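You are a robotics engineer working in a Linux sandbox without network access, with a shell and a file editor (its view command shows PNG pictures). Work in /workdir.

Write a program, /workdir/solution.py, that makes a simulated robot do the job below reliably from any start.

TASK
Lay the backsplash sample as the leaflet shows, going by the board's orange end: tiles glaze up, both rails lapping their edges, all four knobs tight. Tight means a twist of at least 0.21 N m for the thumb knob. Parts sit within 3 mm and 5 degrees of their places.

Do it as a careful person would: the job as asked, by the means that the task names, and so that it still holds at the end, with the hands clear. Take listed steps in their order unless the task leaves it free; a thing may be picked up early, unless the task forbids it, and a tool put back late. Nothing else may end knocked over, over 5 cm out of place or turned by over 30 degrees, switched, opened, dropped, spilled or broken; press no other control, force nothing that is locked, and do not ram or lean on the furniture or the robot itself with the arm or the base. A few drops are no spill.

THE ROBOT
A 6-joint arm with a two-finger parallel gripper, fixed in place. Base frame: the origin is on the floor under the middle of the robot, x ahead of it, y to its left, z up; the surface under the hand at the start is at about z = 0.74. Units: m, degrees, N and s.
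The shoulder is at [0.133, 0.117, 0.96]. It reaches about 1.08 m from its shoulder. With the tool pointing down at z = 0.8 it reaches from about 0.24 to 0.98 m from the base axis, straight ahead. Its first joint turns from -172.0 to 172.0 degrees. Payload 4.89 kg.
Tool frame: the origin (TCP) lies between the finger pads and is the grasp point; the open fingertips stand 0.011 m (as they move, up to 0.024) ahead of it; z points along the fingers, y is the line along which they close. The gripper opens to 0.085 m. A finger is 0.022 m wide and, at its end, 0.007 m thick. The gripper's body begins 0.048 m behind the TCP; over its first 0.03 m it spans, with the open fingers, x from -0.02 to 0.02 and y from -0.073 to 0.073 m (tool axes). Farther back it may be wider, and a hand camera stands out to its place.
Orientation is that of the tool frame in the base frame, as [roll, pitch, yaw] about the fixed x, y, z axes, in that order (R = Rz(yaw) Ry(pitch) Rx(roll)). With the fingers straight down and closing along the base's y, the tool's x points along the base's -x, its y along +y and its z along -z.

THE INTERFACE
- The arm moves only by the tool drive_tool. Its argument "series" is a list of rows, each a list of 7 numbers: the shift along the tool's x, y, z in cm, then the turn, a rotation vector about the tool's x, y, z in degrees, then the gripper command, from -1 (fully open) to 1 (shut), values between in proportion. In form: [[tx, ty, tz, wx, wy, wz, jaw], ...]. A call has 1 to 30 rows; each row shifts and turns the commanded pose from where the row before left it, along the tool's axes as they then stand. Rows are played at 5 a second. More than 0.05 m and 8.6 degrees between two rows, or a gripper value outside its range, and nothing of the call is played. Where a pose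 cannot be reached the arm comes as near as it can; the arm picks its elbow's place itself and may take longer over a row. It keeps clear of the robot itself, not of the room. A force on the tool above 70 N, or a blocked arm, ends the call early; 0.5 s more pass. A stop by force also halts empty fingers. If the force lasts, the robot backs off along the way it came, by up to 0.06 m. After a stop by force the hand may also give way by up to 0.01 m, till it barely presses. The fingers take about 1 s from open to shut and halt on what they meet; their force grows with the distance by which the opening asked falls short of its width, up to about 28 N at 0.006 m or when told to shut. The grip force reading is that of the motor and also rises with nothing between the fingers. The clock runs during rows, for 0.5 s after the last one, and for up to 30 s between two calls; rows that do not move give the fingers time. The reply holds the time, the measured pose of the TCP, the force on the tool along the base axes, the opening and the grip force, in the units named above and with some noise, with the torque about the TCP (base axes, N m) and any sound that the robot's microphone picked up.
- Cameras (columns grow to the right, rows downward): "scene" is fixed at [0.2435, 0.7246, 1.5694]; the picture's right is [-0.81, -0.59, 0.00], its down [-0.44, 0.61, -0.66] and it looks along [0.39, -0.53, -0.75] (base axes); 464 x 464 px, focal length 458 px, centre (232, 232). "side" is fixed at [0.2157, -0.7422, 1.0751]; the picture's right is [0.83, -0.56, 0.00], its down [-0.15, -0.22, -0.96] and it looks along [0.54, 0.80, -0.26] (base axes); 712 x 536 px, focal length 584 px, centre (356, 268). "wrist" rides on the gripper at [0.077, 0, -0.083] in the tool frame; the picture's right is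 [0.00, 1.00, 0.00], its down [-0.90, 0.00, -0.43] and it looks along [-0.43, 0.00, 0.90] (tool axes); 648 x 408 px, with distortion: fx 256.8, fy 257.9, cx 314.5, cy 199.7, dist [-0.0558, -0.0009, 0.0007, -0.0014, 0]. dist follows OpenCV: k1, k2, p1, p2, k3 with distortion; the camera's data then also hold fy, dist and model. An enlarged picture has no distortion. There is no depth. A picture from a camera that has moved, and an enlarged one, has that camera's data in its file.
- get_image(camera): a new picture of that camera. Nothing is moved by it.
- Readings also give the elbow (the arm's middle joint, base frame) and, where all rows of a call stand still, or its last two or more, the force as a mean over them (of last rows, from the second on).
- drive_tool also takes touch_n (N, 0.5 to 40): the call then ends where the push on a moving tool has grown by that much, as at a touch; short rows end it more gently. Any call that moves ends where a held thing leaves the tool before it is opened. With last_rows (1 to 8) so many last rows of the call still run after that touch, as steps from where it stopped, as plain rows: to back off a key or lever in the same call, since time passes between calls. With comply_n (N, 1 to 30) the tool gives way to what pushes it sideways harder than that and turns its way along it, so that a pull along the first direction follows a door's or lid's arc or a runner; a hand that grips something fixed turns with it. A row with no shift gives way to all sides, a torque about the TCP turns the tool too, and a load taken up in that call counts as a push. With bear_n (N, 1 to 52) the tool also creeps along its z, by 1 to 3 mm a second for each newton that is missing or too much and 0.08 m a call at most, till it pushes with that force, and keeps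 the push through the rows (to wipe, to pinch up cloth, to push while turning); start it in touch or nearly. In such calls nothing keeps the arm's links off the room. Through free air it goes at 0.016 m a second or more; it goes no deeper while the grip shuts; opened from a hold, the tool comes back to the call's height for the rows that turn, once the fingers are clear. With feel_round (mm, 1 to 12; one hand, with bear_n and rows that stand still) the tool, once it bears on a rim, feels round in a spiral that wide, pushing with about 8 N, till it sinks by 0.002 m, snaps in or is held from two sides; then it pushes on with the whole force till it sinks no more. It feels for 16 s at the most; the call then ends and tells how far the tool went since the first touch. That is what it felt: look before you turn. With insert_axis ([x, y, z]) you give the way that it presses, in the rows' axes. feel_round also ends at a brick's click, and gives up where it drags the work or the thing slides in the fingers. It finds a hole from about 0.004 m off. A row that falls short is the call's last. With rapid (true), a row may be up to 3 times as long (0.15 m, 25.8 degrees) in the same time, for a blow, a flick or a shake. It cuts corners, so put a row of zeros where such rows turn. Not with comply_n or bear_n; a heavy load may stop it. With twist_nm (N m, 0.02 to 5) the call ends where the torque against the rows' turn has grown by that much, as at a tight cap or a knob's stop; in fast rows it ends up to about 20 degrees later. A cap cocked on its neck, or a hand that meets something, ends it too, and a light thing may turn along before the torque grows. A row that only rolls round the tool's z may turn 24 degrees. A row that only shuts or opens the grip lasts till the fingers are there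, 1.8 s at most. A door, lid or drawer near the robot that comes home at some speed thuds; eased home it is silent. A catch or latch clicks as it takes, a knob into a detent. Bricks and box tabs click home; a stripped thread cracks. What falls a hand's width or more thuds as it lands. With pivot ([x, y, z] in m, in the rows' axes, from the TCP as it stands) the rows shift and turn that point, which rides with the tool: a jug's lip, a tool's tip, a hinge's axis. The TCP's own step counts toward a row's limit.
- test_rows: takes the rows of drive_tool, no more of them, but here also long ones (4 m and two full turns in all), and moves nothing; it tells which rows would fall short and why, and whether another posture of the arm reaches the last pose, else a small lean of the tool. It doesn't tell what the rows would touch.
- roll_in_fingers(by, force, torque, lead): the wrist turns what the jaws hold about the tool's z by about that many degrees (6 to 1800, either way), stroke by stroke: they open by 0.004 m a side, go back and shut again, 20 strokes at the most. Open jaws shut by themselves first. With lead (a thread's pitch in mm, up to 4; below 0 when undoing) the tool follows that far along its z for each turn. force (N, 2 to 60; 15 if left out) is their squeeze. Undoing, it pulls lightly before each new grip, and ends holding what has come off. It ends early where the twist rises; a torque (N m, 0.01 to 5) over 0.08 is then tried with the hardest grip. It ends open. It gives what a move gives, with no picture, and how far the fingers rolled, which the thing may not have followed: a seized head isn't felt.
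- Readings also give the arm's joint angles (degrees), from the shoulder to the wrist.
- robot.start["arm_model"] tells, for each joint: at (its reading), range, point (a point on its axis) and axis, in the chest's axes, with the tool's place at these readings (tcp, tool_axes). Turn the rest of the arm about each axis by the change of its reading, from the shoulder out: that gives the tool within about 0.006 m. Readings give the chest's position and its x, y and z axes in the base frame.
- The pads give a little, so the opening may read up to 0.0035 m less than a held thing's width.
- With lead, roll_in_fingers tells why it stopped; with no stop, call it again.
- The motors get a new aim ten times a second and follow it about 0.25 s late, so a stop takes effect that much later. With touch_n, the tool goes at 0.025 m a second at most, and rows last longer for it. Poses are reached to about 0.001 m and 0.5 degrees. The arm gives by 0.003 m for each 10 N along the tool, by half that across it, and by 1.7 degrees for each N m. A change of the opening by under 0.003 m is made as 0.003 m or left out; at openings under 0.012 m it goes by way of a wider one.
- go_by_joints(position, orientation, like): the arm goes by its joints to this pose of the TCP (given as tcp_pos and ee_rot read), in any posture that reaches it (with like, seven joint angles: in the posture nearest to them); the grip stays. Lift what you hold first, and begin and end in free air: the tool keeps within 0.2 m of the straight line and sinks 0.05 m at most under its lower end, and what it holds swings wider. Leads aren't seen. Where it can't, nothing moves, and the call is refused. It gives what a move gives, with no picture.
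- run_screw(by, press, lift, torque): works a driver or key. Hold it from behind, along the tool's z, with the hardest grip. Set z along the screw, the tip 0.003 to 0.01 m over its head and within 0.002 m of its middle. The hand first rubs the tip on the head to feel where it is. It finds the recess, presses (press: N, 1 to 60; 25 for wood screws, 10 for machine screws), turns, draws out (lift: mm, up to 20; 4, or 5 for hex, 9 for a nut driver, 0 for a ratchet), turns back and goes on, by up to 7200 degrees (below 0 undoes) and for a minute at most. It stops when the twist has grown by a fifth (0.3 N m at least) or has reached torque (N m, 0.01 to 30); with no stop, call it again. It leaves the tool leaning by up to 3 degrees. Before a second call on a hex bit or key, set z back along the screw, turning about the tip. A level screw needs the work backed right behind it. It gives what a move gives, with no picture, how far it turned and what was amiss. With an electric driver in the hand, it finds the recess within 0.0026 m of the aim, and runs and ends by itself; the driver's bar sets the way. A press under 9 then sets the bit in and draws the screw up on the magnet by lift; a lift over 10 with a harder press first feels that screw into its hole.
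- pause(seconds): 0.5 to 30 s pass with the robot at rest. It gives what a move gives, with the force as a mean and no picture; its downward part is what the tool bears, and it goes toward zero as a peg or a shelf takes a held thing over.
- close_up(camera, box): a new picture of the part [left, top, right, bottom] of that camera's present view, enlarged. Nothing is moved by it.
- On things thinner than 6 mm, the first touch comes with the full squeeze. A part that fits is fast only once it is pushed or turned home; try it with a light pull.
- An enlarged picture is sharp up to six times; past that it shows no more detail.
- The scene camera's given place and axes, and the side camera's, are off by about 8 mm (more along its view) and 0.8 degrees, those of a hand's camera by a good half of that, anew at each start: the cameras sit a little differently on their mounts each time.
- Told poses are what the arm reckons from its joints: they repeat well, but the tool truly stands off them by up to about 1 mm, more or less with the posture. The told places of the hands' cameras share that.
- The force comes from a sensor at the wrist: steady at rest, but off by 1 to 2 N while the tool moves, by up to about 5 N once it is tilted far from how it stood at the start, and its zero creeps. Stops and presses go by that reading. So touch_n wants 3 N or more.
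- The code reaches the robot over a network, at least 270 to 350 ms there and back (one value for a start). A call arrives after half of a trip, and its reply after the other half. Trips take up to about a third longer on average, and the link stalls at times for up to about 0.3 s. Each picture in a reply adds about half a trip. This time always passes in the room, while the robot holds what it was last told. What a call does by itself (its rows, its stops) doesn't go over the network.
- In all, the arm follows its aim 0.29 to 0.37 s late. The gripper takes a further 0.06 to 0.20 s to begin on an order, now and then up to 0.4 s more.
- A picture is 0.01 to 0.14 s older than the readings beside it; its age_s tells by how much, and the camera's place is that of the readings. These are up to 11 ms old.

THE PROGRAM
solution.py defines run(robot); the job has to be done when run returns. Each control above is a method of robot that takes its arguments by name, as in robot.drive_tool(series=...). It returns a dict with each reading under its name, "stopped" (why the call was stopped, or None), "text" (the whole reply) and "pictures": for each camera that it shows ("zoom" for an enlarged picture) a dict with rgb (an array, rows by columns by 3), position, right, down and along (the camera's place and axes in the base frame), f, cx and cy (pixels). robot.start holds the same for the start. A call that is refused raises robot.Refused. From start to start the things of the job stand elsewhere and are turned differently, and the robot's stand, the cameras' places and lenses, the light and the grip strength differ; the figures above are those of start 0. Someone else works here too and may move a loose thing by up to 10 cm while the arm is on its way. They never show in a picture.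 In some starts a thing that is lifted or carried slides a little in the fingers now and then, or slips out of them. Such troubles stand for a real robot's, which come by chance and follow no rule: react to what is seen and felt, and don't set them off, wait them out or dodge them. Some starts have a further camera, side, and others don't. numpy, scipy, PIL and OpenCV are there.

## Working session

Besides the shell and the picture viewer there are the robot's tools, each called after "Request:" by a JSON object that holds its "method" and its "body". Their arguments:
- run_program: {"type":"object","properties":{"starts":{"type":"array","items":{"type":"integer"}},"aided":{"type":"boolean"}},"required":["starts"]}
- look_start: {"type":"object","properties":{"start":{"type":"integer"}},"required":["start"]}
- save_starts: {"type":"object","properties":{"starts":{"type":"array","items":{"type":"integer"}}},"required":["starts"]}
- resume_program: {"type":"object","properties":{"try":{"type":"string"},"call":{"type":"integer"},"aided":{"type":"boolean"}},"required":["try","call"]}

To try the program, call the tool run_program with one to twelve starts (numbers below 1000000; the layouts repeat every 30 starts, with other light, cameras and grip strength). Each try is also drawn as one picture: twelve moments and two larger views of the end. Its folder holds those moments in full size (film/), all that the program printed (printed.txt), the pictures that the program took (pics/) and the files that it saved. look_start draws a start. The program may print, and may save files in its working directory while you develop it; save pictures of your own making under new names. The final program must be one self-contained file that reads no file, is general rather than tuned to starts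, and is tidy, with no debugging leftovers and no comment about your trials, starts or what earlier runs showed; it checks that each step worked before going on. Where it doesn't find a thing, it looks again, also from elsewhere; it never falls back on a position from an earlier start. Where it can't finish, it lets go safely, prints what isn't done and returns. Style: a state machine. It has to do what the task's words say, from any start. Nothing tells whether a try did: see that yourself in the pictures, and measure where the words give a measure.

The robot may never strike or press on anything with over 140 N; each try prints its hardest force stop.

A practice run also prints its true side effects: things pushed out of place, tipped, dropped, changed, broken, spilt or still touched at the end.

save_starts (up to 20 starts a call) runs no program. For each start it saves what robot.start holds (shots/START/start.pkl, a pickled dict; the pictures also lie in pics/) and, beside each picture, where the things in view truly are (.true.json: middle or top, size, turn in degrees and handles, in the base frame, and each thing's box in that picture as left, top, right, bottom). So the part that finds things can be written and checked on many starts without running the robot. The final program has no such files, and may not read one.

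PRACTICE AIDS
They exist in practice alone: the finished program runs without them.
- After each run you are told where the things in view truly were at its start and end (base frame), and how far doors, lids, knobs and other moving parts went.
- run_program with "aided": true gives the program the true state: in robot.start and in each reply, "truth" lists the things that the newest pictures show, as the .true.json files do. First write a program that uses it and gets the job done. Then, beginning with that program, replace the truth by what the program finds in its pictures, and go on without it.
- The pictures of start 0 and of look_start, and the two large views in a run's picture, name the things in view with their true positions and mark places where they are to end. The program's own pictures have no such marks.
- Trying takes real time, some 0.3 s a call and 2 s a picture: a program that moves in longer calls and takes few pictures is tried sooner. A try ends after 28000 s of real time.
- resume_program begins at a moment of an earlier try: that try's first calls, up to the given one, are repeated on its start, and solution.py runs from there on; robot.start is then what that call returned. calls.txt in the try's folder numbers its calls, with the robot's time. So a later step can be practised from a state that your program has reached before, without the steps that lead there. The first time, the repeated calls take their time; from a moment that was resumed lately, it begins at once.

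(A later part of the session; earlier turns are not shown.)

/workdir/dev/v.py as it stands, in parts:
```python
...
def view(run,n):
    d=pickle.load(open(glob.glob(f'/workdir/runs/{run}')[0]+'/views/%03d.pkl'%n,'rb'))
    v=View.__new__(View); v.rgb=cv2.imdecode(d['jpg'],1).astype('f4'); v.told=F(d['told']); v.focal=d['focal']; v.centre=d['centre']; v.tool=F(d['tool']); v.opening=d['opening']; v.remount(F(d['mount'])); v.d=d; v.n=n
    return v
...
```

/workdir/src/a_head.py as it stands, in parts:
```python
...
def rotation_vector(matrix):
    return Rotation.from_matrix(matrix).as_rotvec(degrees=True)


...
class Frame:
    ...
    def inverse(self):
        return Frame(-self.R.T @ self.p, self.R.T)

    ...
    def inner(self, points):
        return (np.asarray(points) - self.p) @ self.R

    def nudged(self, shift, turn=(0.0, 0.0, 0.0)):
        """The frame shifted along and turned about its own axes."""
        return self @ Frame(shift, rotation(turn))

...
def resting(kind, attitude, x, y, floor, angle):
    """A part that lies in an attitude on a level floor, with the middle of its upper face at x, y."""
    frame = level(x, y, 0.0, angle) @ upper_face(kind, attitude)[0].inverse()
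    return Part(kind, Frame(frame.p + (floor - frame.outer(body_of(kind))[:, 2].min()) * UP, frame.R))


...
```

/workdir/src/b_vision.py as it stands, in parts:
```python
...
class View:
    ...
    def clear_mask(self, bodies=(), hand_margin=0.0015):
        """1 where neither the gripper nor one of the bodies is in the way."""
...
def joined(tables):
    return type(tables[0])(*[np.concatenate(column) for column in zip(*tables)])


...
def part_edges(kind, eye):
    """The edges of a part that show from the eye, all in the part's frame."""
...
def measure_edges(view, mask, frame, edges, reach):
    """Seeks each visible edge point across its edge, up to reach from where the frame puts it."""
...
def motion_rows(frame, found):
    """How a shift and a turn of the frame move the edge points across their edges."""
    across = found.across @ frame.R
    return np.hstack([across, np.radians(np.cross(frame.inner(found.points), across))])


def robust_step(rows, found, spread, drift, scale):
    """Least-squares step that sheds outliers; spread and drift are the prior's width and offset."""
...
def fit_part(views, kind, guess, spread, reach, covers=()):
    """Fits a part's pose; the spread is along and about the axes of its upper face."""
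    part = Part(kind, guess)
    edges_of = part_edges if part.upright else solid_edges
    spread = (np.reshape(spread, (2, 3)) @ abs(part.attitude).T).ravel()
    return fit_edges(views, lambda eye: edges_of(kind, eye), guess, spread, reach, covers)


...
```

```bash
cd /workdir && cat dev/hook.py dev/v.py dev/t15.py dev/sim.py; sed -n 95,112p src/b_vision.py; cat runs/018_start107/printed.txt | head -20
```

```text
# ======================= DEV HOOK =======================
import pickle, time as _time, traceback, os
_LOG=open('log.txt','w'); _J=[None]; _N=[0]; _KEEP=[]
def _log(*a):
    t=_J[0].arm.reading['time_s'] if _J[0] else 0
    print('%7.1f'%t,*a,file=_LOG,flush=True)
def _r(v,n=1): return np.round(np.asarray(v,float),n).tolist()
def _wrap(owner,name,after):
    f=getattr(owner,name) if not isinstance(owner,dict) else owner[name]
    def g(*a,**k):
        r=f(*a,**k); after(r,*a,**k); return r
    g.__name__=name
    if isinstance(owner,dict): owner[name]=g
    else: setattr(owner,name,g)
_depth=[0]
def _fit(r,views,kind,guess,spread,reach,covers=()):
    if _depth[0]: return
    d=guess.inverse()@r.frame
    _log('    fit',kind,'v',[v.n for v in views],'sup %.2f'%r.support,'d',_r(d.p*1000,2),_r(rotation_vector(d.R),2),'at',_r(r.frame.p,4),'%.1f'%r.frame.angle)
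_wrap(globals(),'fit_part',_fit)
_bf=best_fit
def best_fit(views,part,covers):
    _depth[0]+=1; r=_bf(views,part,covers); _depth[0]-=1; _fit(r,views,'best '+part.kind,part.frame,None,0); return r
_sp=search_pose
def search_pose(views,part,z):
    _depth[0]+=1; r=_sp(views,part,z); _depth[0]-=1; p=Part(part.kind,r.frame)
    _log('    search',part.kind,'v',[v.n for v in views],'sup %.2f'%r.support,'from',_r(part.top.p,3),round(part.top.angle),'to',_r(p.top.p,4),'%.1f'%p.top.angle,'up',_r(p.frame.R[2],2),'low %.1f'%(1000*(p.body[:,2].min()-z))); return r
def _fe(r,views,model,guess,spread,reach,covers=()):
    if model is board_edges: _fit(r,views,'board',guess,spread,reach)
_wrap(globals(),'fit_edges',_fe)
_wrap(globals(),'fit_mount',lambda r,*a:_log('    mount sup %.2f'%r[0].support,_r(r[0].frame.p,4),'%.2f'%r[0].frame.angle,_r(r[1].p*1000),_r(rotation_vector(r[1].R),2)))
def _look(v,arm,box):
    v.n=_N[0]; _N[0]+=1
    if SAVE_VIEWS:
        os.makedirs('views',exist_ok=True)
        J=_J[0]; T=J.table; fr=lambda f: None if f is None else (f.p,f.R)
        pickle.dump(dict(jpg=cv2.imencode('.png',v.rgb.astype('u1'))[1],told=fr(v.told),focal=v.focal,centre=v.centre,tool=fr(v.tool),opening=v.opening,mount=fr(arm.mount),
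            board=fr(T.board),leaflet=fr(T.leaflet),z=T.z,outline=T.outline,laid=[SLOTS.index(s) for s in T.laid],loose=[(p.kind,fr(p.frame)) for p in T.loose],slot=SLOTS.index(J.slot),
            load=None if J.hand.load is None else (J.hand.load.kind,fr(J.hand.load.frame)),state=_S[0]),open('views/%03d.pkl'%v.n,'wb'))
_wrap(Arm,'look',_look)
_wrap(Arm,'feel_down',lambda r,arm,pose,*a:_log('    feel',None if r is None else round(r*1000,2),'xy',_r((arm.tool.p-pose.p)[:2]*1000),'F',arm.reading['contact_force'],'T',arm.reading['wrist_torque']))
def _st(r,arm,pose,points,tol):
    e=arm.tool.outer(points)-pose.outer(points); _log('    settle',_r(e.mean(0)*1000,2),'max %.2f'%(np.linalg.norm(e[:,:2],axis=1).max()*1000))
_wrap(Arm,'settle',_st)
_wrap(Arm,'roll',lambda r,*a,**k:_log('    roll',r.get('fingers rolled'),r['tcp_pos'],r['ee_rot'],r['stopped']))
_wrap(Hand,'pick',lambda r,h,p,g:_log('    picked',p.kind,_r(g.tool.p*1000),'up',_r(g.attitude[:,2]),'w',h.arm.width,_r(h.load.frame.p*1000)))
_wrap(Hand,'fingertip_pose',lambda r,h,p,s,sh:_log('    tip pose',_r(r.p,3),'yaw %.0f'%r.yaw,'lean',_r(r.lean,0),'shift',_r(sh*1000)) if np.any(sh) else None)
_wrap(Table,'best_plan',lambda r,*a:_log('    plan',r.part.kind,_r(r.part.frame.p,3),'%.3f'%r.cost,_r(r.grasp.tool.p*1000),None if r.shift is None else _r(r.shift*1000,0),[b.kind for b in r.blockers]))
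def _mp(r,J): _log('    loose',[(p.kind+('' if p.upright else '!'),_r(p.top.p,3),round(p.top.angle)) for p in J.table.loose],'leaflet',_r(J.table.leaflet.p,3),round(J.table.leaflet.angle),'z',round(J.table.z,4))
_wrap(Job,'map_parts',_mp)
_S=['']
def _state(name):
    f=getattr(Job,name)
    def g(self):
        _S[0]=name; _log(name,SLOTS.index(self.slot),self.slot.kind,'call',_C[0]); t=_time.process_time()
        try:
            r=f(self)
            if STOP_AT and STOP_AT(self): print('dev stop'); return None
            return r
        except Trouble as e:
            _log('TROUBLE',name,e,'w',self.arm.width); raise
        finally:
            t=_time.process_time()-t
            if t>3: _log('    cpu %.1f'%t)
    g.__name__=name; setattr(Job,name,g)
for _n in [n for n,f in vars(Job).items() if callable(f) and n in STATES]: _state(_n)
_C=[0]
class _Robot:
    def __init__(s,r): s._r=r; s.start=r.start; s.Refused=r.Refused
    def __getattr__(s,n):
        f=getattr(s._r,n)
        def g(**k):
            _C[0]+=1; r=f(**k)
            if r.get('stopped') and 'as was asked' not in r['stopped']: _log('    STOP',r['stopped'],r.get('contact_force'),r.get('tcp_pos'))
            if r.get('sound') or 'thud' in r['text'] or 'crack' in r['text']: _log('    SOUND',[l for l in r['text'].split('\n') if 'sound' in l or 'thud' in l or 'crack' in l])
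            return r
        return g
def run(robot):
    _J[0]=J=Job(_Robot(robot))
    try: J.run()
    except Exception:
        _log(traceback.format_exc()); print(traceback.format_exc()[-600:])
    _log('END laid',len(J.table.laid),'tight',len(J.tight),'board',_r(J.table.board.p,4) if J.table.board is not None else None)
import sys; sys.path.insert(0,'/workdir/dev')
from load import *
import re
exec(source())
def F(x): return None if x is None else Frame(*x)
def view(run,n):
    d=pickle.load(open(glob.glob(f'/workdir/runs/{run}')[0]+'/views/%03d.pkl'%n,'rb'))
    v=View.__new__(View); v.rgb=cv2.imdecode(d['jpg'],1).astype('f4'); v.told=F(d['told']); v.focal=d['focal']; v.centre=d['centre']; v.tool=F(d['tool']); v.opening=d['opening']; v.remount(F(d['mount'])); v.d=d; v.n=n
    return v
def table_of(v):
    d=v.d; T=Table(); T.z=d['z']; T.board=F(d['board']); T.leaflet=F(d['leaflet']); T.outline=d['outline']; T.laid=[SLOTS[i] for i in d['laid']]; T.loose=[Part(k,F(f)) for k,f in d['loose']]; return T
def logged(run):
    out=[]
    for l in open(glob.glob(f'/workdir/runs/{run}')[0]+'/log.txt'):
        m=re.search(r'fit (best )?(\w+) v (\[.*?\]) sup (\S+) .* at (\[.*?\]) (\S+)',l)
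        if m: out.append((m[2],eval(m[3]),float(m[4]),level(*eval(m[5]),float(m[6])),bool(m[1])))
    return out
def draw(v,f,kind,sc=1.,covers=(),crop=None):
    e=board_edges(f.inner(v.eye.p)) if kind=='board' else part_edges(kind,f.inner(v.eye.p))
    im=cv2.resize(v.rgb.astype('u1'),None,fx=sc,fy=sc,interpolation=cv2.INTER_CUBIC)
    P,A,O,_,W,_S=measure_edges(v,v.clear_mask(covers),f,e,.0012)
    if len(P):
      for p,o,w in zip(v.project(P),O,W): cv2.circle(im,tuple(np.round((p+.5)*sc-.5).astype(int)),1,(255,255,0) if w>.1 and abs(o)<.0006 else (255,0,0),-1)
    if crop:
        c=(v.project(f.p)*sc).astype(int); x0=int(np.clip(c[0]-crop[0]//2,0,im.shape[1]-crop[0])); y0=int(np.clip(c[1]-crop[1]//2,0,im.shape[0]-crop[1])); im=im[y0:y0+crop[1],x0:x0+crop[0]].copy()
    cv2.putText(im,f'{v.n} {kind}',(4,14),0,.5,(0,255,255),1)
    return im
def sheet(ims,cols,out='/tmp/m.png'):
    h=max(i.shape[0] for i in ims); w=max(i.shape[1] for i in ims); M=np.zeros((h*((len(ims)+cols-1)//cols),w*cols,3),'u1')
    for k,i in enumerate(ims): M[k//cols*h:k//cols*h+i.shape[0],k%cols*w:k%cols*w+i.shape[1]]=i
    cv2.imwrite(out,M[...,::-1])
if __name__=='__main__':
    # v.py cols scale cropw croph run:n[:kind] ...
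    cols,sc,cw,ch=int(sys.argv[1]),float(sys.argv[2]),int(sys.argv[3]),int(sys.argv[4]); ims=[]
    for a in sys.argv[5:]:
        run,ns,*k=a.split(':')
        for n in map(int,ns.split(',')):
            v=view(run,n); c=[x for x in logged(run) if n in x[1] and (not k or x[0]==k[0])]
            ims.append(draw(v,c[0][3],c[0][0],sc,crop=(cw,ch) if cw else None) if c else cv2.resize(v.rgb.astype('u1'),None,fx=sc,fy=sc))
    sheet(ims,cols)
# search_pose on saved views: run:views:kind:x,y,angle
import sys,time; sys.path.insert(0,'/workdir/dev')
from v import *
import v as V
def drawS(v,f,kind,r=170):
    e=solid_edges(kind,f.inner(v.eye.p)); im=cv2.resize(v.rgb.astype('u1'),None,fx=2,fy=2,interpolation=cv2.INTER_CUBIC)
    P,A,O,_,W,S=measure_edges(v,v.clear_mask(),f,e,.0012)
    for p,o,w,s in zip(v.project(P),O,W,S): cv2.circle(im,tuple(np.round((p+.5)*2-.5).astype(int)),1,(255,255,0) if w>.1 and abs(o)<.0006*s else (255,0,0),-1)
    q=v.project(f.outer(body_of(kind)))*2; q=np.clip(q,0,im.shape[1::-1]); c=((q.min(0)+q.max(0))/2).astype(int); r=int(np.ptp(q,axis=0).max()/2+30)
    im=np.pad(im,((r,r),(r,r),(0,0)))[c[1]:c[1]+2*r,c[0]:c[0]+2*r]
    return cv2.resize(im,(400,400),interpolation=cv2.INTER_AREA)
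if __name__=='__main__':
  ims=[]
  for a in sys.argv[1:]:
    run,ns,kind,g=a.split(':'); vs=[view(run,n) for n in eval(ns+',')]; x,y,an=eval(g); z=vs[0].d['z']
    t=time.time(); f=search_pose(vs,Part(kind,level(x,y,z+SIZE[kind][2],an)),z); p=Part(kind,f.frame)
    print(a,'%.2f'%f.support,'colour %.2f'%right_way_up(vs,kind,f.frame),'mid',p.body.mean(0).round(4)*1000,'up',f.frame.R[2],'ang %.1f'%p.top.angle,'low %.1f'%(1000*(p.body[:,2].min()-z)),'%.1fs'%(time.time()-t))
    ims+=[drawS(v,f.frame,kind) for v in (vs*4)[:4]]
  sheet(ims,4)
# offline planner check: no vision, instant moves
import sys; sys.path.insert(0,'/workdir/dev')
from load import *
from truth import truth
import time
exec(source())
class FakeArm(Arm):
    def __init__(s): s.opening=WIDE_OPEN; s.pose=s.aim=Pose([.5,0,1.05],0); s.w=WIDE_OPEN; s.bad=0
    width=property(lambda s:s.w); tool=property(lambda s:s.pose)
    def follow(s,poses,touch=None,pressing=False):
        s.bad+=sum(not p.within_reach() for p in poses); s.pose=poses[-1]; return False
    def grip(s,o): s.opening=s.w=o
    def wait(s,t): pass
    def feel_down(s,pose,beyond=0): s.pose=pose; return 0.0
    def look(s,box): return None
    def settle(s,*a): pass
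import os; UPSET=float(os.environ.get('UPSET',0))
class Sim(Job):
    def __init__(s,layout,seed):
        global Arm
        s.rng=rng=np.random.default_rng(seed*100+layout); s.ev=[]; s.upset_done=set()
        A=Arm; globals()['Arm']=lambda r:FakeArm(); Job.__init__(s,None); globals()['Arm']=A
        T=s.table
        for t in truth(layout):
            n=t['name']; x,y,_=t['centre']; a=t['yaw']+(90 if t['size'][1]>t['size'][0]*1.2 else 0)
            if 'board' in n: T.board=level(x,y,.76,a).nudged([.01,0,0]); continue
            k={'blac':'liner','blue':'blue','gree':'green','whit':'white','edge':'rail','thum':'knob'}[n[:4]]
            T.loose.append(Part(k,level(x,y,.74+SIZE[k][2],a+(180*rng.integers(2) if k=='rail' else 0))))
        bx,by=T.board.p[:2]; fx=min(bx-.27,min(p.body[:,0].min() for p in T.loose)-.01)
        T.outline=np.float32([[fx,by-.72],[fx+.72,by-.72],[fx+.72,by+.68],[fx,by+.68]])
        for _ in range(200):
            T.leaflet=level(bx+rng.uniform(.18,.25),by+rng.uniform(-.1,.06),.74,rng.uniform(-8,8))
            if all(gap(T.leaflet.outer(LEAFLET_BODY),b)[0]>.01 for b in T.bodies()): break
        while sum(p.kind=='knob' for p in T.loose)<4:
            p=Part('knob',level(bx+rng.uniform(-.25,-.14),by+rng.uniform(-.2,0),.757))
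            if all(gap(p.body,b)[0]>.02 for b in T.bodies()) and gap(p.body,T.board_body())[0]>.035: T.loose.append(p)
        s.moves=sorted(rng.integers(0,6,3).tolist()) if seed else []
        s.calibrated=s.mapped=True
    def meddle(s):
        T=s.table
        for _ in range(200):
            p=T.loose[s.rng.integers(len(T.loose))]; d=s.rng.uniform(.04,.1)*heading(s.rng.uniform(0,360))
            q=Part(p.kind,Frame(p.frame.p+d,p.frame.R).nudged([0,0,0],s.rng.uniform(-20,20)*UP))
            if all(gap(q.body,b)[0]>.01 for b,_ in T.obstacles(p)) and all(T.bears(c[None],NO_SHIFT,0.0)[0] for c in q.body) and radius_of(q.frame.p)<max(.95,radius_of(p.frame.p)):
                p.frame=q.frame; return
    def upset_one(s):
        T,k=s.table,s.slot.kind; s.upset_done.add(s.slot)
        for _ in range(300):
            ups={'knob':[-UP,heading(0)],'liner':[-UP,heading(90),heading(270)],'rail':[-UP,heading(90)]}.get(k,[-UP])
            q=resting(k,attitude_of(ups[s.rng.integers(len(ups))]),*(T.board.p[:2]+s.rng.uniform(-.45,.45,2)),T.z,s.rng.uniform(0,360))
            if all(gap(q.body,b)[0]>.002 for b,_ in T.obstacles()) and all(T.bears(c[None],NO_SHIFT,0.0)[0] for c in q.body) and radius_of(q.frame.p)<.9:
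                T.loose.append(q); s.ev.append('U'+k[0]); return True
    def survey(s): s.mapped=True; return s.choose
    def pull_board(s):
        T=s.table; x,y=max(STUDS,key=lambda st:radius_of(T.board.outer([*st,0.]))); far=T.board.outer([x,y,0])
        T.board=Frame(T.board.p+(radius_of(far)-UPRIGHT_REACH+.004)*heading(bearing_of(far)+180),T.board.R); s.ev.append('pull'); return s.choose
    def review(s): s.reviewed=len(s.table.laid); return s.choose
    def inspect(s):
        p=s.plan.part
        for e in ((-.12,.12) if p.kind=='rail' else (0,)): s.hand.look_at(p.frame.outer([e,0,0]))
        p.measured=True; return s.choose
    def drag(s): s.ev.append('d'+s.plan.part.kind[0]); return Job.drag(s)
    def park(s): s.ev.append('P'+s.plan.part.kind[0]); return Job.park(s)
    def pick(s):
        p,g=s.plan.part,s.plan.grasp; s.hand.travel(grasp_pose(p,g)); s.arm.pose=grasp_pose(p,g); s.arm.opening=0; s.arm.w=g.width; s.hand.grasp=g
        s.hand.load=Part(p.kind,s.arm.pose.inverse()@p.frame); s.table.loose.remove(p)
        return s.park if s.reserved else s.align
    def align(s):
        s.hand.travel(s.seat_pose()); s.hand.release()
        if UPSET and s.slot not in s.upset_done and s.rng.random()<UPSET and s.upset_one(): return s.choose
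        s.upset_done.add(s.slot); s.table.laid.append(s.slot); s.tight.add(s.slot)
        while s.moves and s.moves[0]<len(s.table.laid): s.moves.pop(0); s.meddle()
        return s.choose
    def finish(s): s.ev.append('OK')
    def give_up(s): s.ev.append('FAIL')
def one(a):
    import io,contextlib
    t=time.time(); J=Sim(*a); o=io.StringIO()
    with contextlib.redirect_stdout(o): J.run()
    return a,J.ev[-12:],J.arm.bad,sorted(set(o.getvalue().splitlines())),round(time.time()-t)
if __name__=='__main__':
    from multiprocessing import Pool
    import os; print(os.cpu_count())
    jobs=[(l,s) for s in range(int(sys.argv[1]),int(sys.argv[2])) for l in range(30)]
    with Pool() as P:
        for a,ev,bad,msg,t in P.imap(one,jobs):
            if len(jobs)<=30 or msg or bad or ev[-1]!='OK': print(a,' '.join(ev),bad or '',msg or '',t,flush=True)
            grazing = unit(eye[2] * outward - beyond * UP)
            shift, step, weight = rounding * (grazing - outward - UP), far_step, 1.0
        edges.append(straight_edge(start + inset * along + shift, end - inset * along + shift,
                                   outward, step, weight))
    return edges


def part_edges(kind, eye):
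    """The edges of a part that show from the eye, all in the part's frame."""
    length, width, _ = SIZE[kind]
    bloom = BLOOM if kind in ("liner", "white", "rail") else 0.0
    xs, ys = [(-size / 2 - bloom, size / 2 + bloom) for size in (length, width)]
    if kind in TILES:
        clay_shows = 0.02 if kind == "liner" else 0.4  # in shade, clay is as dark as the black glaze
        return joined(block_edges(xs, ys, eye, GLAZE_ROUND, GLAZE_DEPTH, ANY_STEP, REDDER, clay_shows, 0.003))
    if kind == "rail":
        holes = [round_edge([x, y, 0.0], RAIL_HOLE_RADIUS - BLOOM, BRIGHTER, 2.0) for x, y in RAIL_HOLES]
        return joined(block_edges(xs, ys, eye, 0.0, 0.0, ANY_STEP, ANY_STEP, 0.5, 0.002) + holes)
time_s: 2986.8
tcp_pos: [0.4628, -0.0326, 0.8289]
ee_rot: [179.9, 33.1, -179.8]
contact_force: [1.2, 2.8, 0.6]
wrist_torque: [-0.28, 0.24, -0.23]
width: 0.0288
finger_force: 20.6
joint angles: [-36.4, 13.0, 0.0, 159.2, 199.7, 71.0, -31.9]
elbow: [0.1411, -0.0511, 1.3741]
out of reach, approached as far as the arm can: row 1 (row 1: the arm would meet the robot's body; short by 0.034 m and 1.0 degrees)
joints allow a turn about the tool's z of: [0.0, -140.0]
chest position: [0.0001, -0.0001, 0.96]
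chest axes: [[1.0, 0.0, 0.0], [0.0, 1.0, 0.0], [0.0, 0.0, 1.0]]
{'stopped': None, 'time_s': 2986.8, 'tcp_pos': [0.4628, -0.0326, 0.8289], 'ee_rot': [179.9, 33.1, -179.8], 'contact_force': [1.2, 2.8, 0.6], 'wrist_torque': [-0.28, 0.24, -0.23], 'width': 0.0288, 'finger_force': 20.6, 'joint angles': [-36.4, 13.0, 0.0, 159.2, 199.7, 71.0, -31.9], 'elbow': [0.1411, -0.0511, 1.3741], 'out of reach, approached as far as the arm can': "row 1 (row 1: the arm would meet the robot's body; short by 0.034 m and 1.0 degrees)", "joints allow a turn about the tool's z of": [0.0, -140.0], 'chest position': [0.0001, -0.0001, 0.96], 'chest axes': [[1.0, 0.0, 0.0], [0.0, 1.0, 0.0], [0.0, 0.0, 1.0]]}
```

```bash
cd /workdir && cp -r src src_bak3 && grep -h "search" runs/01[67]*/log.txt | wc -l && cat dev/load.py && cat > dev/t18.py <<'E'
# height bias of free fits on parts that lie flat
import sys; sys.path.insert(0,'/workdir/dev')
from v import *
import v as V
from multiprocessing import Pool
cases=[]
for d in sorted(glob.glob('/workdir/runs/01[67]*')):
    for l in open(d+'/log.txt'):
        m=re.search(r'search (\w+) v (\[.*?\]) sup (\S+) .* to (\[.*?\]) (\S+) up (\[.*?\]) low (\S+)',l)
        if m and float(m[3])>.55 and eval(m[6])[2]>.995 and float(m[7])<3.5: cases.append((d.split('/')[-1],m[1],eval(m[2]),eval(m[4]),float(m[5])))
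def fit2(views,kind,guess,swell):
    frame=guess; spread=np.array([*ANYHOW,swell]); masks=[v.clear_mask() for v in views]
    for span in (.002,.002,.0016,.0014,.0012,.0012):
        found=joined([measure_edges(v,m,frame,part_edges(kind,frame.inner(v.eye.p)),span) for v,m in zip(views,masks)])
        moved=guess.inverse()@frame
        step,sup=robust_step(np.column_stack([motion_rows(frame,found),np.ones(len(found.points))]),found,spread,np.concatenate([moved.p,rotation_vector(moved.R),[0]]),span)
        frame=frame.nudged(step[:3],step[3:6])
    return frame,step[6]
def one(c):
    run,kind,ns,p,a=c; vs=[view(run,n) for n in ns]; z=vs[0].d['z']
    g=resting(kind,UPRIGHT,p[0],p[1],z,a).frame; g=fit_part(vs,kind,g,LYING,.003).frame
    out=[]
    for sw in (1e-7,.0004):
        f,s=fit2(vs,kind,g.nudged([0,0,.001]),sw); out+=[(f.p[2]-g.p[2])*1000,f.slant,s*1000]
    return kind,run,ns[0],np.round(out,2).tolist()
with Pool() as P:
    for r in sorted(P.map(one,cases)): print(*r)
E
python dev/t18.py
```

```text
173
import pickle,glob,numpy as np
np.set_printoptions(precision=2,suppress=True,linewidth=200)
def source(*parts): return ''.join(open(f).read() for f in sorted(glob.glob('/workdir/src/[a-z]_*.py')) if not parts or f.split('/')[-1][0] in parts)
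blue 017_start104 46 [1.02, 1.06, 0.0, 0.94, 1.18, 0.05]
blue 017_start104 49 [0.83, 0.87, 0.0, 0.7, 0.88, 0.07]
blue 017_start104 67 [1.3, 1.53, 0.0, 1.33, 1.48, -0.01]
blue 017_start105 57 [1.96, 0.85, 0.0, 1.84, 0.97, 0.05]
blue 017_start105 71 [2.08, 0.36, 0.0, 1.86, 0.38, 0.09]
blue 017_start105 75 [1.61, 0.25, 0.0, 1.36, 0.21, 0.1]
blue 017_start106 42 [1.7, 1.11, 0.0, 1.43, 1.24, 0.1]
blue 017_start106 49 [2.08, 1.01, 0.0, 2.03, 1.09, 0.03]
blue 017_start106 52 [2.03, 0.56, 0.0, 1.71, 0.58, 0.13]
blue 017_start106 66 [2.65, 0.97, 0.0, 2.35, 0.75, 0.1]
blue 017_start106 80 [2.64, 0.75, 0.0, 2.36, 0.57, 0.1]
blue 017_start106 84 [1.96, 0.36, 0.0, 1.75, 0.39, 0.08]
blue 017_start107 67 [1.32, 0.53, 0.0, 1.17, 0.5, 0.06]
blue 017_start107 76 [0.79, 0.33, 0.0, 0.76, 0.29, 0.02]
blue 017_start107 89 [0.71, 0.53, 0.0, 0.51, 0.35, 0.14]
blue 017_start107 92 [1.14, 1.38, 0.0, 0.69, 1.56, 0.17]
blue 017_start107 110 [1.28, 1.46, 0.0, 1.11, 1.55, 0.07]
blue 017_start110 93 [1.4, 1.05, -0.0, 1.42, 1.05, -0.01]
blue 017_start110 107 [1.47, 0.9, -0.0, 1.55, 0.89, -0.04]
blue 017_start110 114 [1.28, 0.52, -0.0, 1.33, 0.46, -0.03]
blue 017_start110 117 [1.64, 1.48, 0.0, 1.59, 1.53, 0.02]
blue 017_start110 131 [1.43, 1.05, 0.0, 1.41, 1.09, 0.01]
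green 017_start104 99 [0.84, 0.33, 0.0, 0.76, 0.31, 0.03]
green 017_start104 106 [0.77, 0.05, 0.0, 0.48, 0.17, 0.13]
green 017_start104 113 [0.71, 0.55, 0.0, 0.43, 0.73, 0.12]
green 017_start104 131 [1.06, 0.73, 0.0, 1.06, 0.72, 0.0]
green 017_start104 138 [0.7, 0.44, 0.0, 0.47, 0.5, 0.1]
green 017_start104 152 [0.81, 0.49, 0.0, 0.69, 0.51, 0.06]
green 017_start105 118 [1.2, 0.59, 0.0, 0.89, 0.74, 0.14]
green 017_start105 125 [1.51, 1.36, 0.0, 1.44, 1.33, 0.03]
green 017_start105 128 [1.05, 1.05, 0.0, 0.56, 0.55, 0.21]
green 017_start106 112 [1.47, 0.21, 0.0, 1.22, 0.33, 0.1]
green 017_start106 119 [1.86, 0.44, -0.0, 1.9, 0.43, -0.02]
green 017_start106 126 [1.74, 0.35, 0.0, 1.43, 0.18, 0.13]
green 017_start107 139 [1.14, 0.33, 0.0, 1.02, 0.33, 0.06]
green 017_start107 146 [1.1, 0.41, 0.0, 0.67, 0.22, 0.19]
green 017_start110 155 [0.98, 0.09, -0.0, 1.04, 0.09, -0.03]
green 017_start110 162 [1.43, 1.33, -0.0, 1.5, 1.28, -0.03]
green 017_start110 197 [1.33, 0.03, -0.0, 1.56, 0.16, -0.1]
green 017_start110 204 [0.97, 0.23, 0.0, 0.93, 0.23, 0.02]
green 017_start110 222 [1.37, 0.14, -0.0, 1.65, 0.29, -0.12]
green 017_start113 69 [0.52, 0.24, 0.0, 0.26, 0.48, 0.11]
green 017_start113 76 [1.31, 0.43, -0.0, 1.35, 0.44, -0.02]
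green 017_start113 83 [1.09, 0.55, 0.0, 0.82, 0.76, 0.11]
green 017_start113 97 [1.08, 0.98, 0.0, 0.74, 1.18, 0.14]
green 017_start113 104 [0.79, 0.23, 0.0, 0.59, 0.31, 0.08]
green 017_start113 122 [1.66, 0.27, -0.0, 1.91, 0.19, -0.1]
green 017_start113 150 [0.86, 0.17, 0.0, 0.65, 0.21, 0.09]
knob 017_start104 289 [0.47, 2.58, -0.0, 0.76, 1.68, -0.18]
knob 017_start104 292 [0.6, 2.25, -0.0, 0.96, 1.49, -0.18]
knob 017_start104 302 [0.37, 3.05, -0.0, 0.65, 2.19, -0.17]
knob 017_start104 316 [0.54, 2.94, -0.0, 0.85, 2.07, -0.16]
knob 017_start104 326 [0.79, 2.62, -0.0, 1.01, 1.73, -0.16]
knob 017_start105 251 [0.28, 4.05, -0.0, 1.1, 0.23, -0.43]
knob 017_start105 261 [0.2, 5.9, -0.0, 1.03, 1.64, -0.42]
knob 017_start105 275 [0.01, 8.38, -0.0, 0.98, 4.68, -0.51]
knob 017_start105 278 [0.45, 4.95, -0.0, 1.36, 1.6, -0.38]
knob 017_start107 302 [0.58, 2.29, -0.0, 0.77, 1.31, -0.14]
knob 017_start107 305 [0.35, 2.75, -0.0, 0.52, 1.83, -0.18]
knob 017_start113 333 [1.23, 3.01, -0.0, 1.51, 1.79, -0.16]
knob 017_start113 343 [0.94, 2.33, -0.0, 1.22, 1.77, -0.15]
knob 017_start113 357 [1.48, 2.59, -0.0, 1.82, 1.94, -0.18]
knob 017_start113 367 [1.4, 2.07, -0.0, 1.66, 1.28, -0.15]
knob 017_start113 381 [1.2, 1.74, -0.0, 1.48, 1.31, -0.18]
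knob 017_start113 391 [1.04, 2.35, -0.0, 1.28, 1.85, -0.15]
liner 017_start104 25 [0.18, 2.32, -0.0, 0.6, 2.18, -0.21]
liner 017_start105 25 [0.16, 0.21, -0.0, 0.46, 0.28, -0.14]
liner 017_start107 28 [0.12, 1.38, 0.0, -0.11, 1.32, 0.12]
liner 017_start107 44 [0.34, 1.59, 0.0, 0.15, 1.75, 0.09]
liner 017_start110 29 [-0.08, 1.45, -0.0, 0.37, 1.86, -0.24]
liner 017_start110 44 [0.08, 2.79, -0.0, 0.7, 2.99, -0.35]
liner 017_start110 74 [0.18, 2.39, -0.0, 0.87, 2.8, -0.38]
liner 017_start113 37 [0.39, 1.05, 0.0, 0.34, 1.12, 0.03]
rail 017_start104 229 [-0.49, 0.6, -0.0, -0.48, 0.61, -0.01]
rail 017_start104 241 [-0.49, 0.19, -0.0, -0.48, 0.19, -0.01]
rail 017_start104 245 [-0.27, 0.24, -0.0, -0.26, 0.24, -0.02]
rail 017_start104 268 [-0.32, 0.25, -0.0, -0.3, 0.25, -0.02]
rail 017_start105 196 [-0.46, 1.67, -0.0, -0.31, 2.35, -0.11]
rail 017_start105 208 [-0.24, 2.77, -0.0, -0.16, 3.06, -0.07]
rail 017_start105 230 [-0.51, 1.1, -0.0, -0.29, 1.71, -0.11]
rail 017_start107 248 [-0.45, 0.23, -0.0, -0.44, 0.2, -0.01]
rail 017_start107 259 [-0.59, 0.1, -0.0, -0.57, 0.14, -0.02]
rail 017_start107 281 [-0.26, 0.24, -0.0, -0.25, 0.26, -0.01]
rail 017_start113 275 [-0.25, 0.21, -0.0, -0.22, 0.2, -0.03]
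rail 017_start113 287 [-0.36, 0.36, -0.0, -0.34, 0.36, -0.01]
rail 017_start113 309 [-0.5, 0.21, -0.0, -0.48, 0.19, -0.02]
white 017_start104 198 [0.22, 0.01, 0.0, 0.16, 0.03, 0.02]
white 017_start104 205 [0.56, 0.19, -0.0, 0.65, 0.07, -0.04]
white 017_start105 152 [0.68, 0.17, 0.0, 0.44, 0.12, 0.1]
white 017_start105 159 [0.93, 0.39, -0.0, 0.98, 0.36, -0.02]
white 017_start105 166 [0.83, 0.28, -0.0, 0.97, 0.26, -0.06]
white 017_start107 170 [0.58, 0.2, -0.0, 0.61, 0.18, -0.01]
white 017_start107 177 [0.71, 0.4, -0.0, 0.82, 0.39, -0.05]
white 017_start107 191 [0.67, 0.39, -0.0, 0.81, 0.37, -0.07]
white 017_start107 198 [0.18, 0.41, 0.0, -0.09, 0.17, 0.15]
white 017_start107 201 [0.44, 0.01, -0.0, 0.45, 0.01, -0.0]
white 017_start107 219 [0.42, 0.02, 0.0, 0.41, 0.02, 0.01]
white 017_start110 241 [0.6, 0.31, -0.0, 0.68, 0.26, -0.03]
white 017_start110 255 [0.83, 0.38, -0.0, 0.92, 0.4, -0.04]
white 017_start110 262 [0.68, 0.83, -0.0, 0.83, 0.76, -0.06]
white 017_start110 304 [0.49, 0.55, -0.0, 0.69, 0.47, -0.09]
white 017_start110 307 [0.47, 0.33, 0.0, 0.37, 0.39, 0.04]
white 017_start110 321 [0.47, 0.22, -0.0, 0.52, 0.24, -0.02]
white 017_start110 328 [0.51, 0.45, -0.0, 0.56, 0.43, -0.02]
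white 017_start110 342 [0.54, 0.13, -0.0, 0.65, 0.04, -0.05]
white 017_start110 345 [0.61, 0.27, -0.0, 0.66, 0.19, -0.03]
white 017_start113 177 [0.22, 0.5, -0.0, 0.27, 0.47, -0.02]
white 017_start113 184 [0.52, 0.29, -0.0, 0.7, 0.12, -0.07]
white 017_start113 202 [0.68, 0.03, 0.0, 0.53, 0.06, 0.06]
white 017_start113 209 [0.44, 0.51, 0.0, 0.2, 0.26, 0.1]
white 017_start113 223 [0.69, 0.27, -0.0, 0.89, 0.11, -0.09]
white 017_start113 230 [0.97, 0.13, -0.0, 1.01, 0.15, -0.02]
white 017_start113 233 [0.59, 0.05, 0.0, 0.53, 0.11, 0.02]
white 017_start113 251 [0.33, 0.44, 0.0, 0.19, 0.29, 0.05]
```

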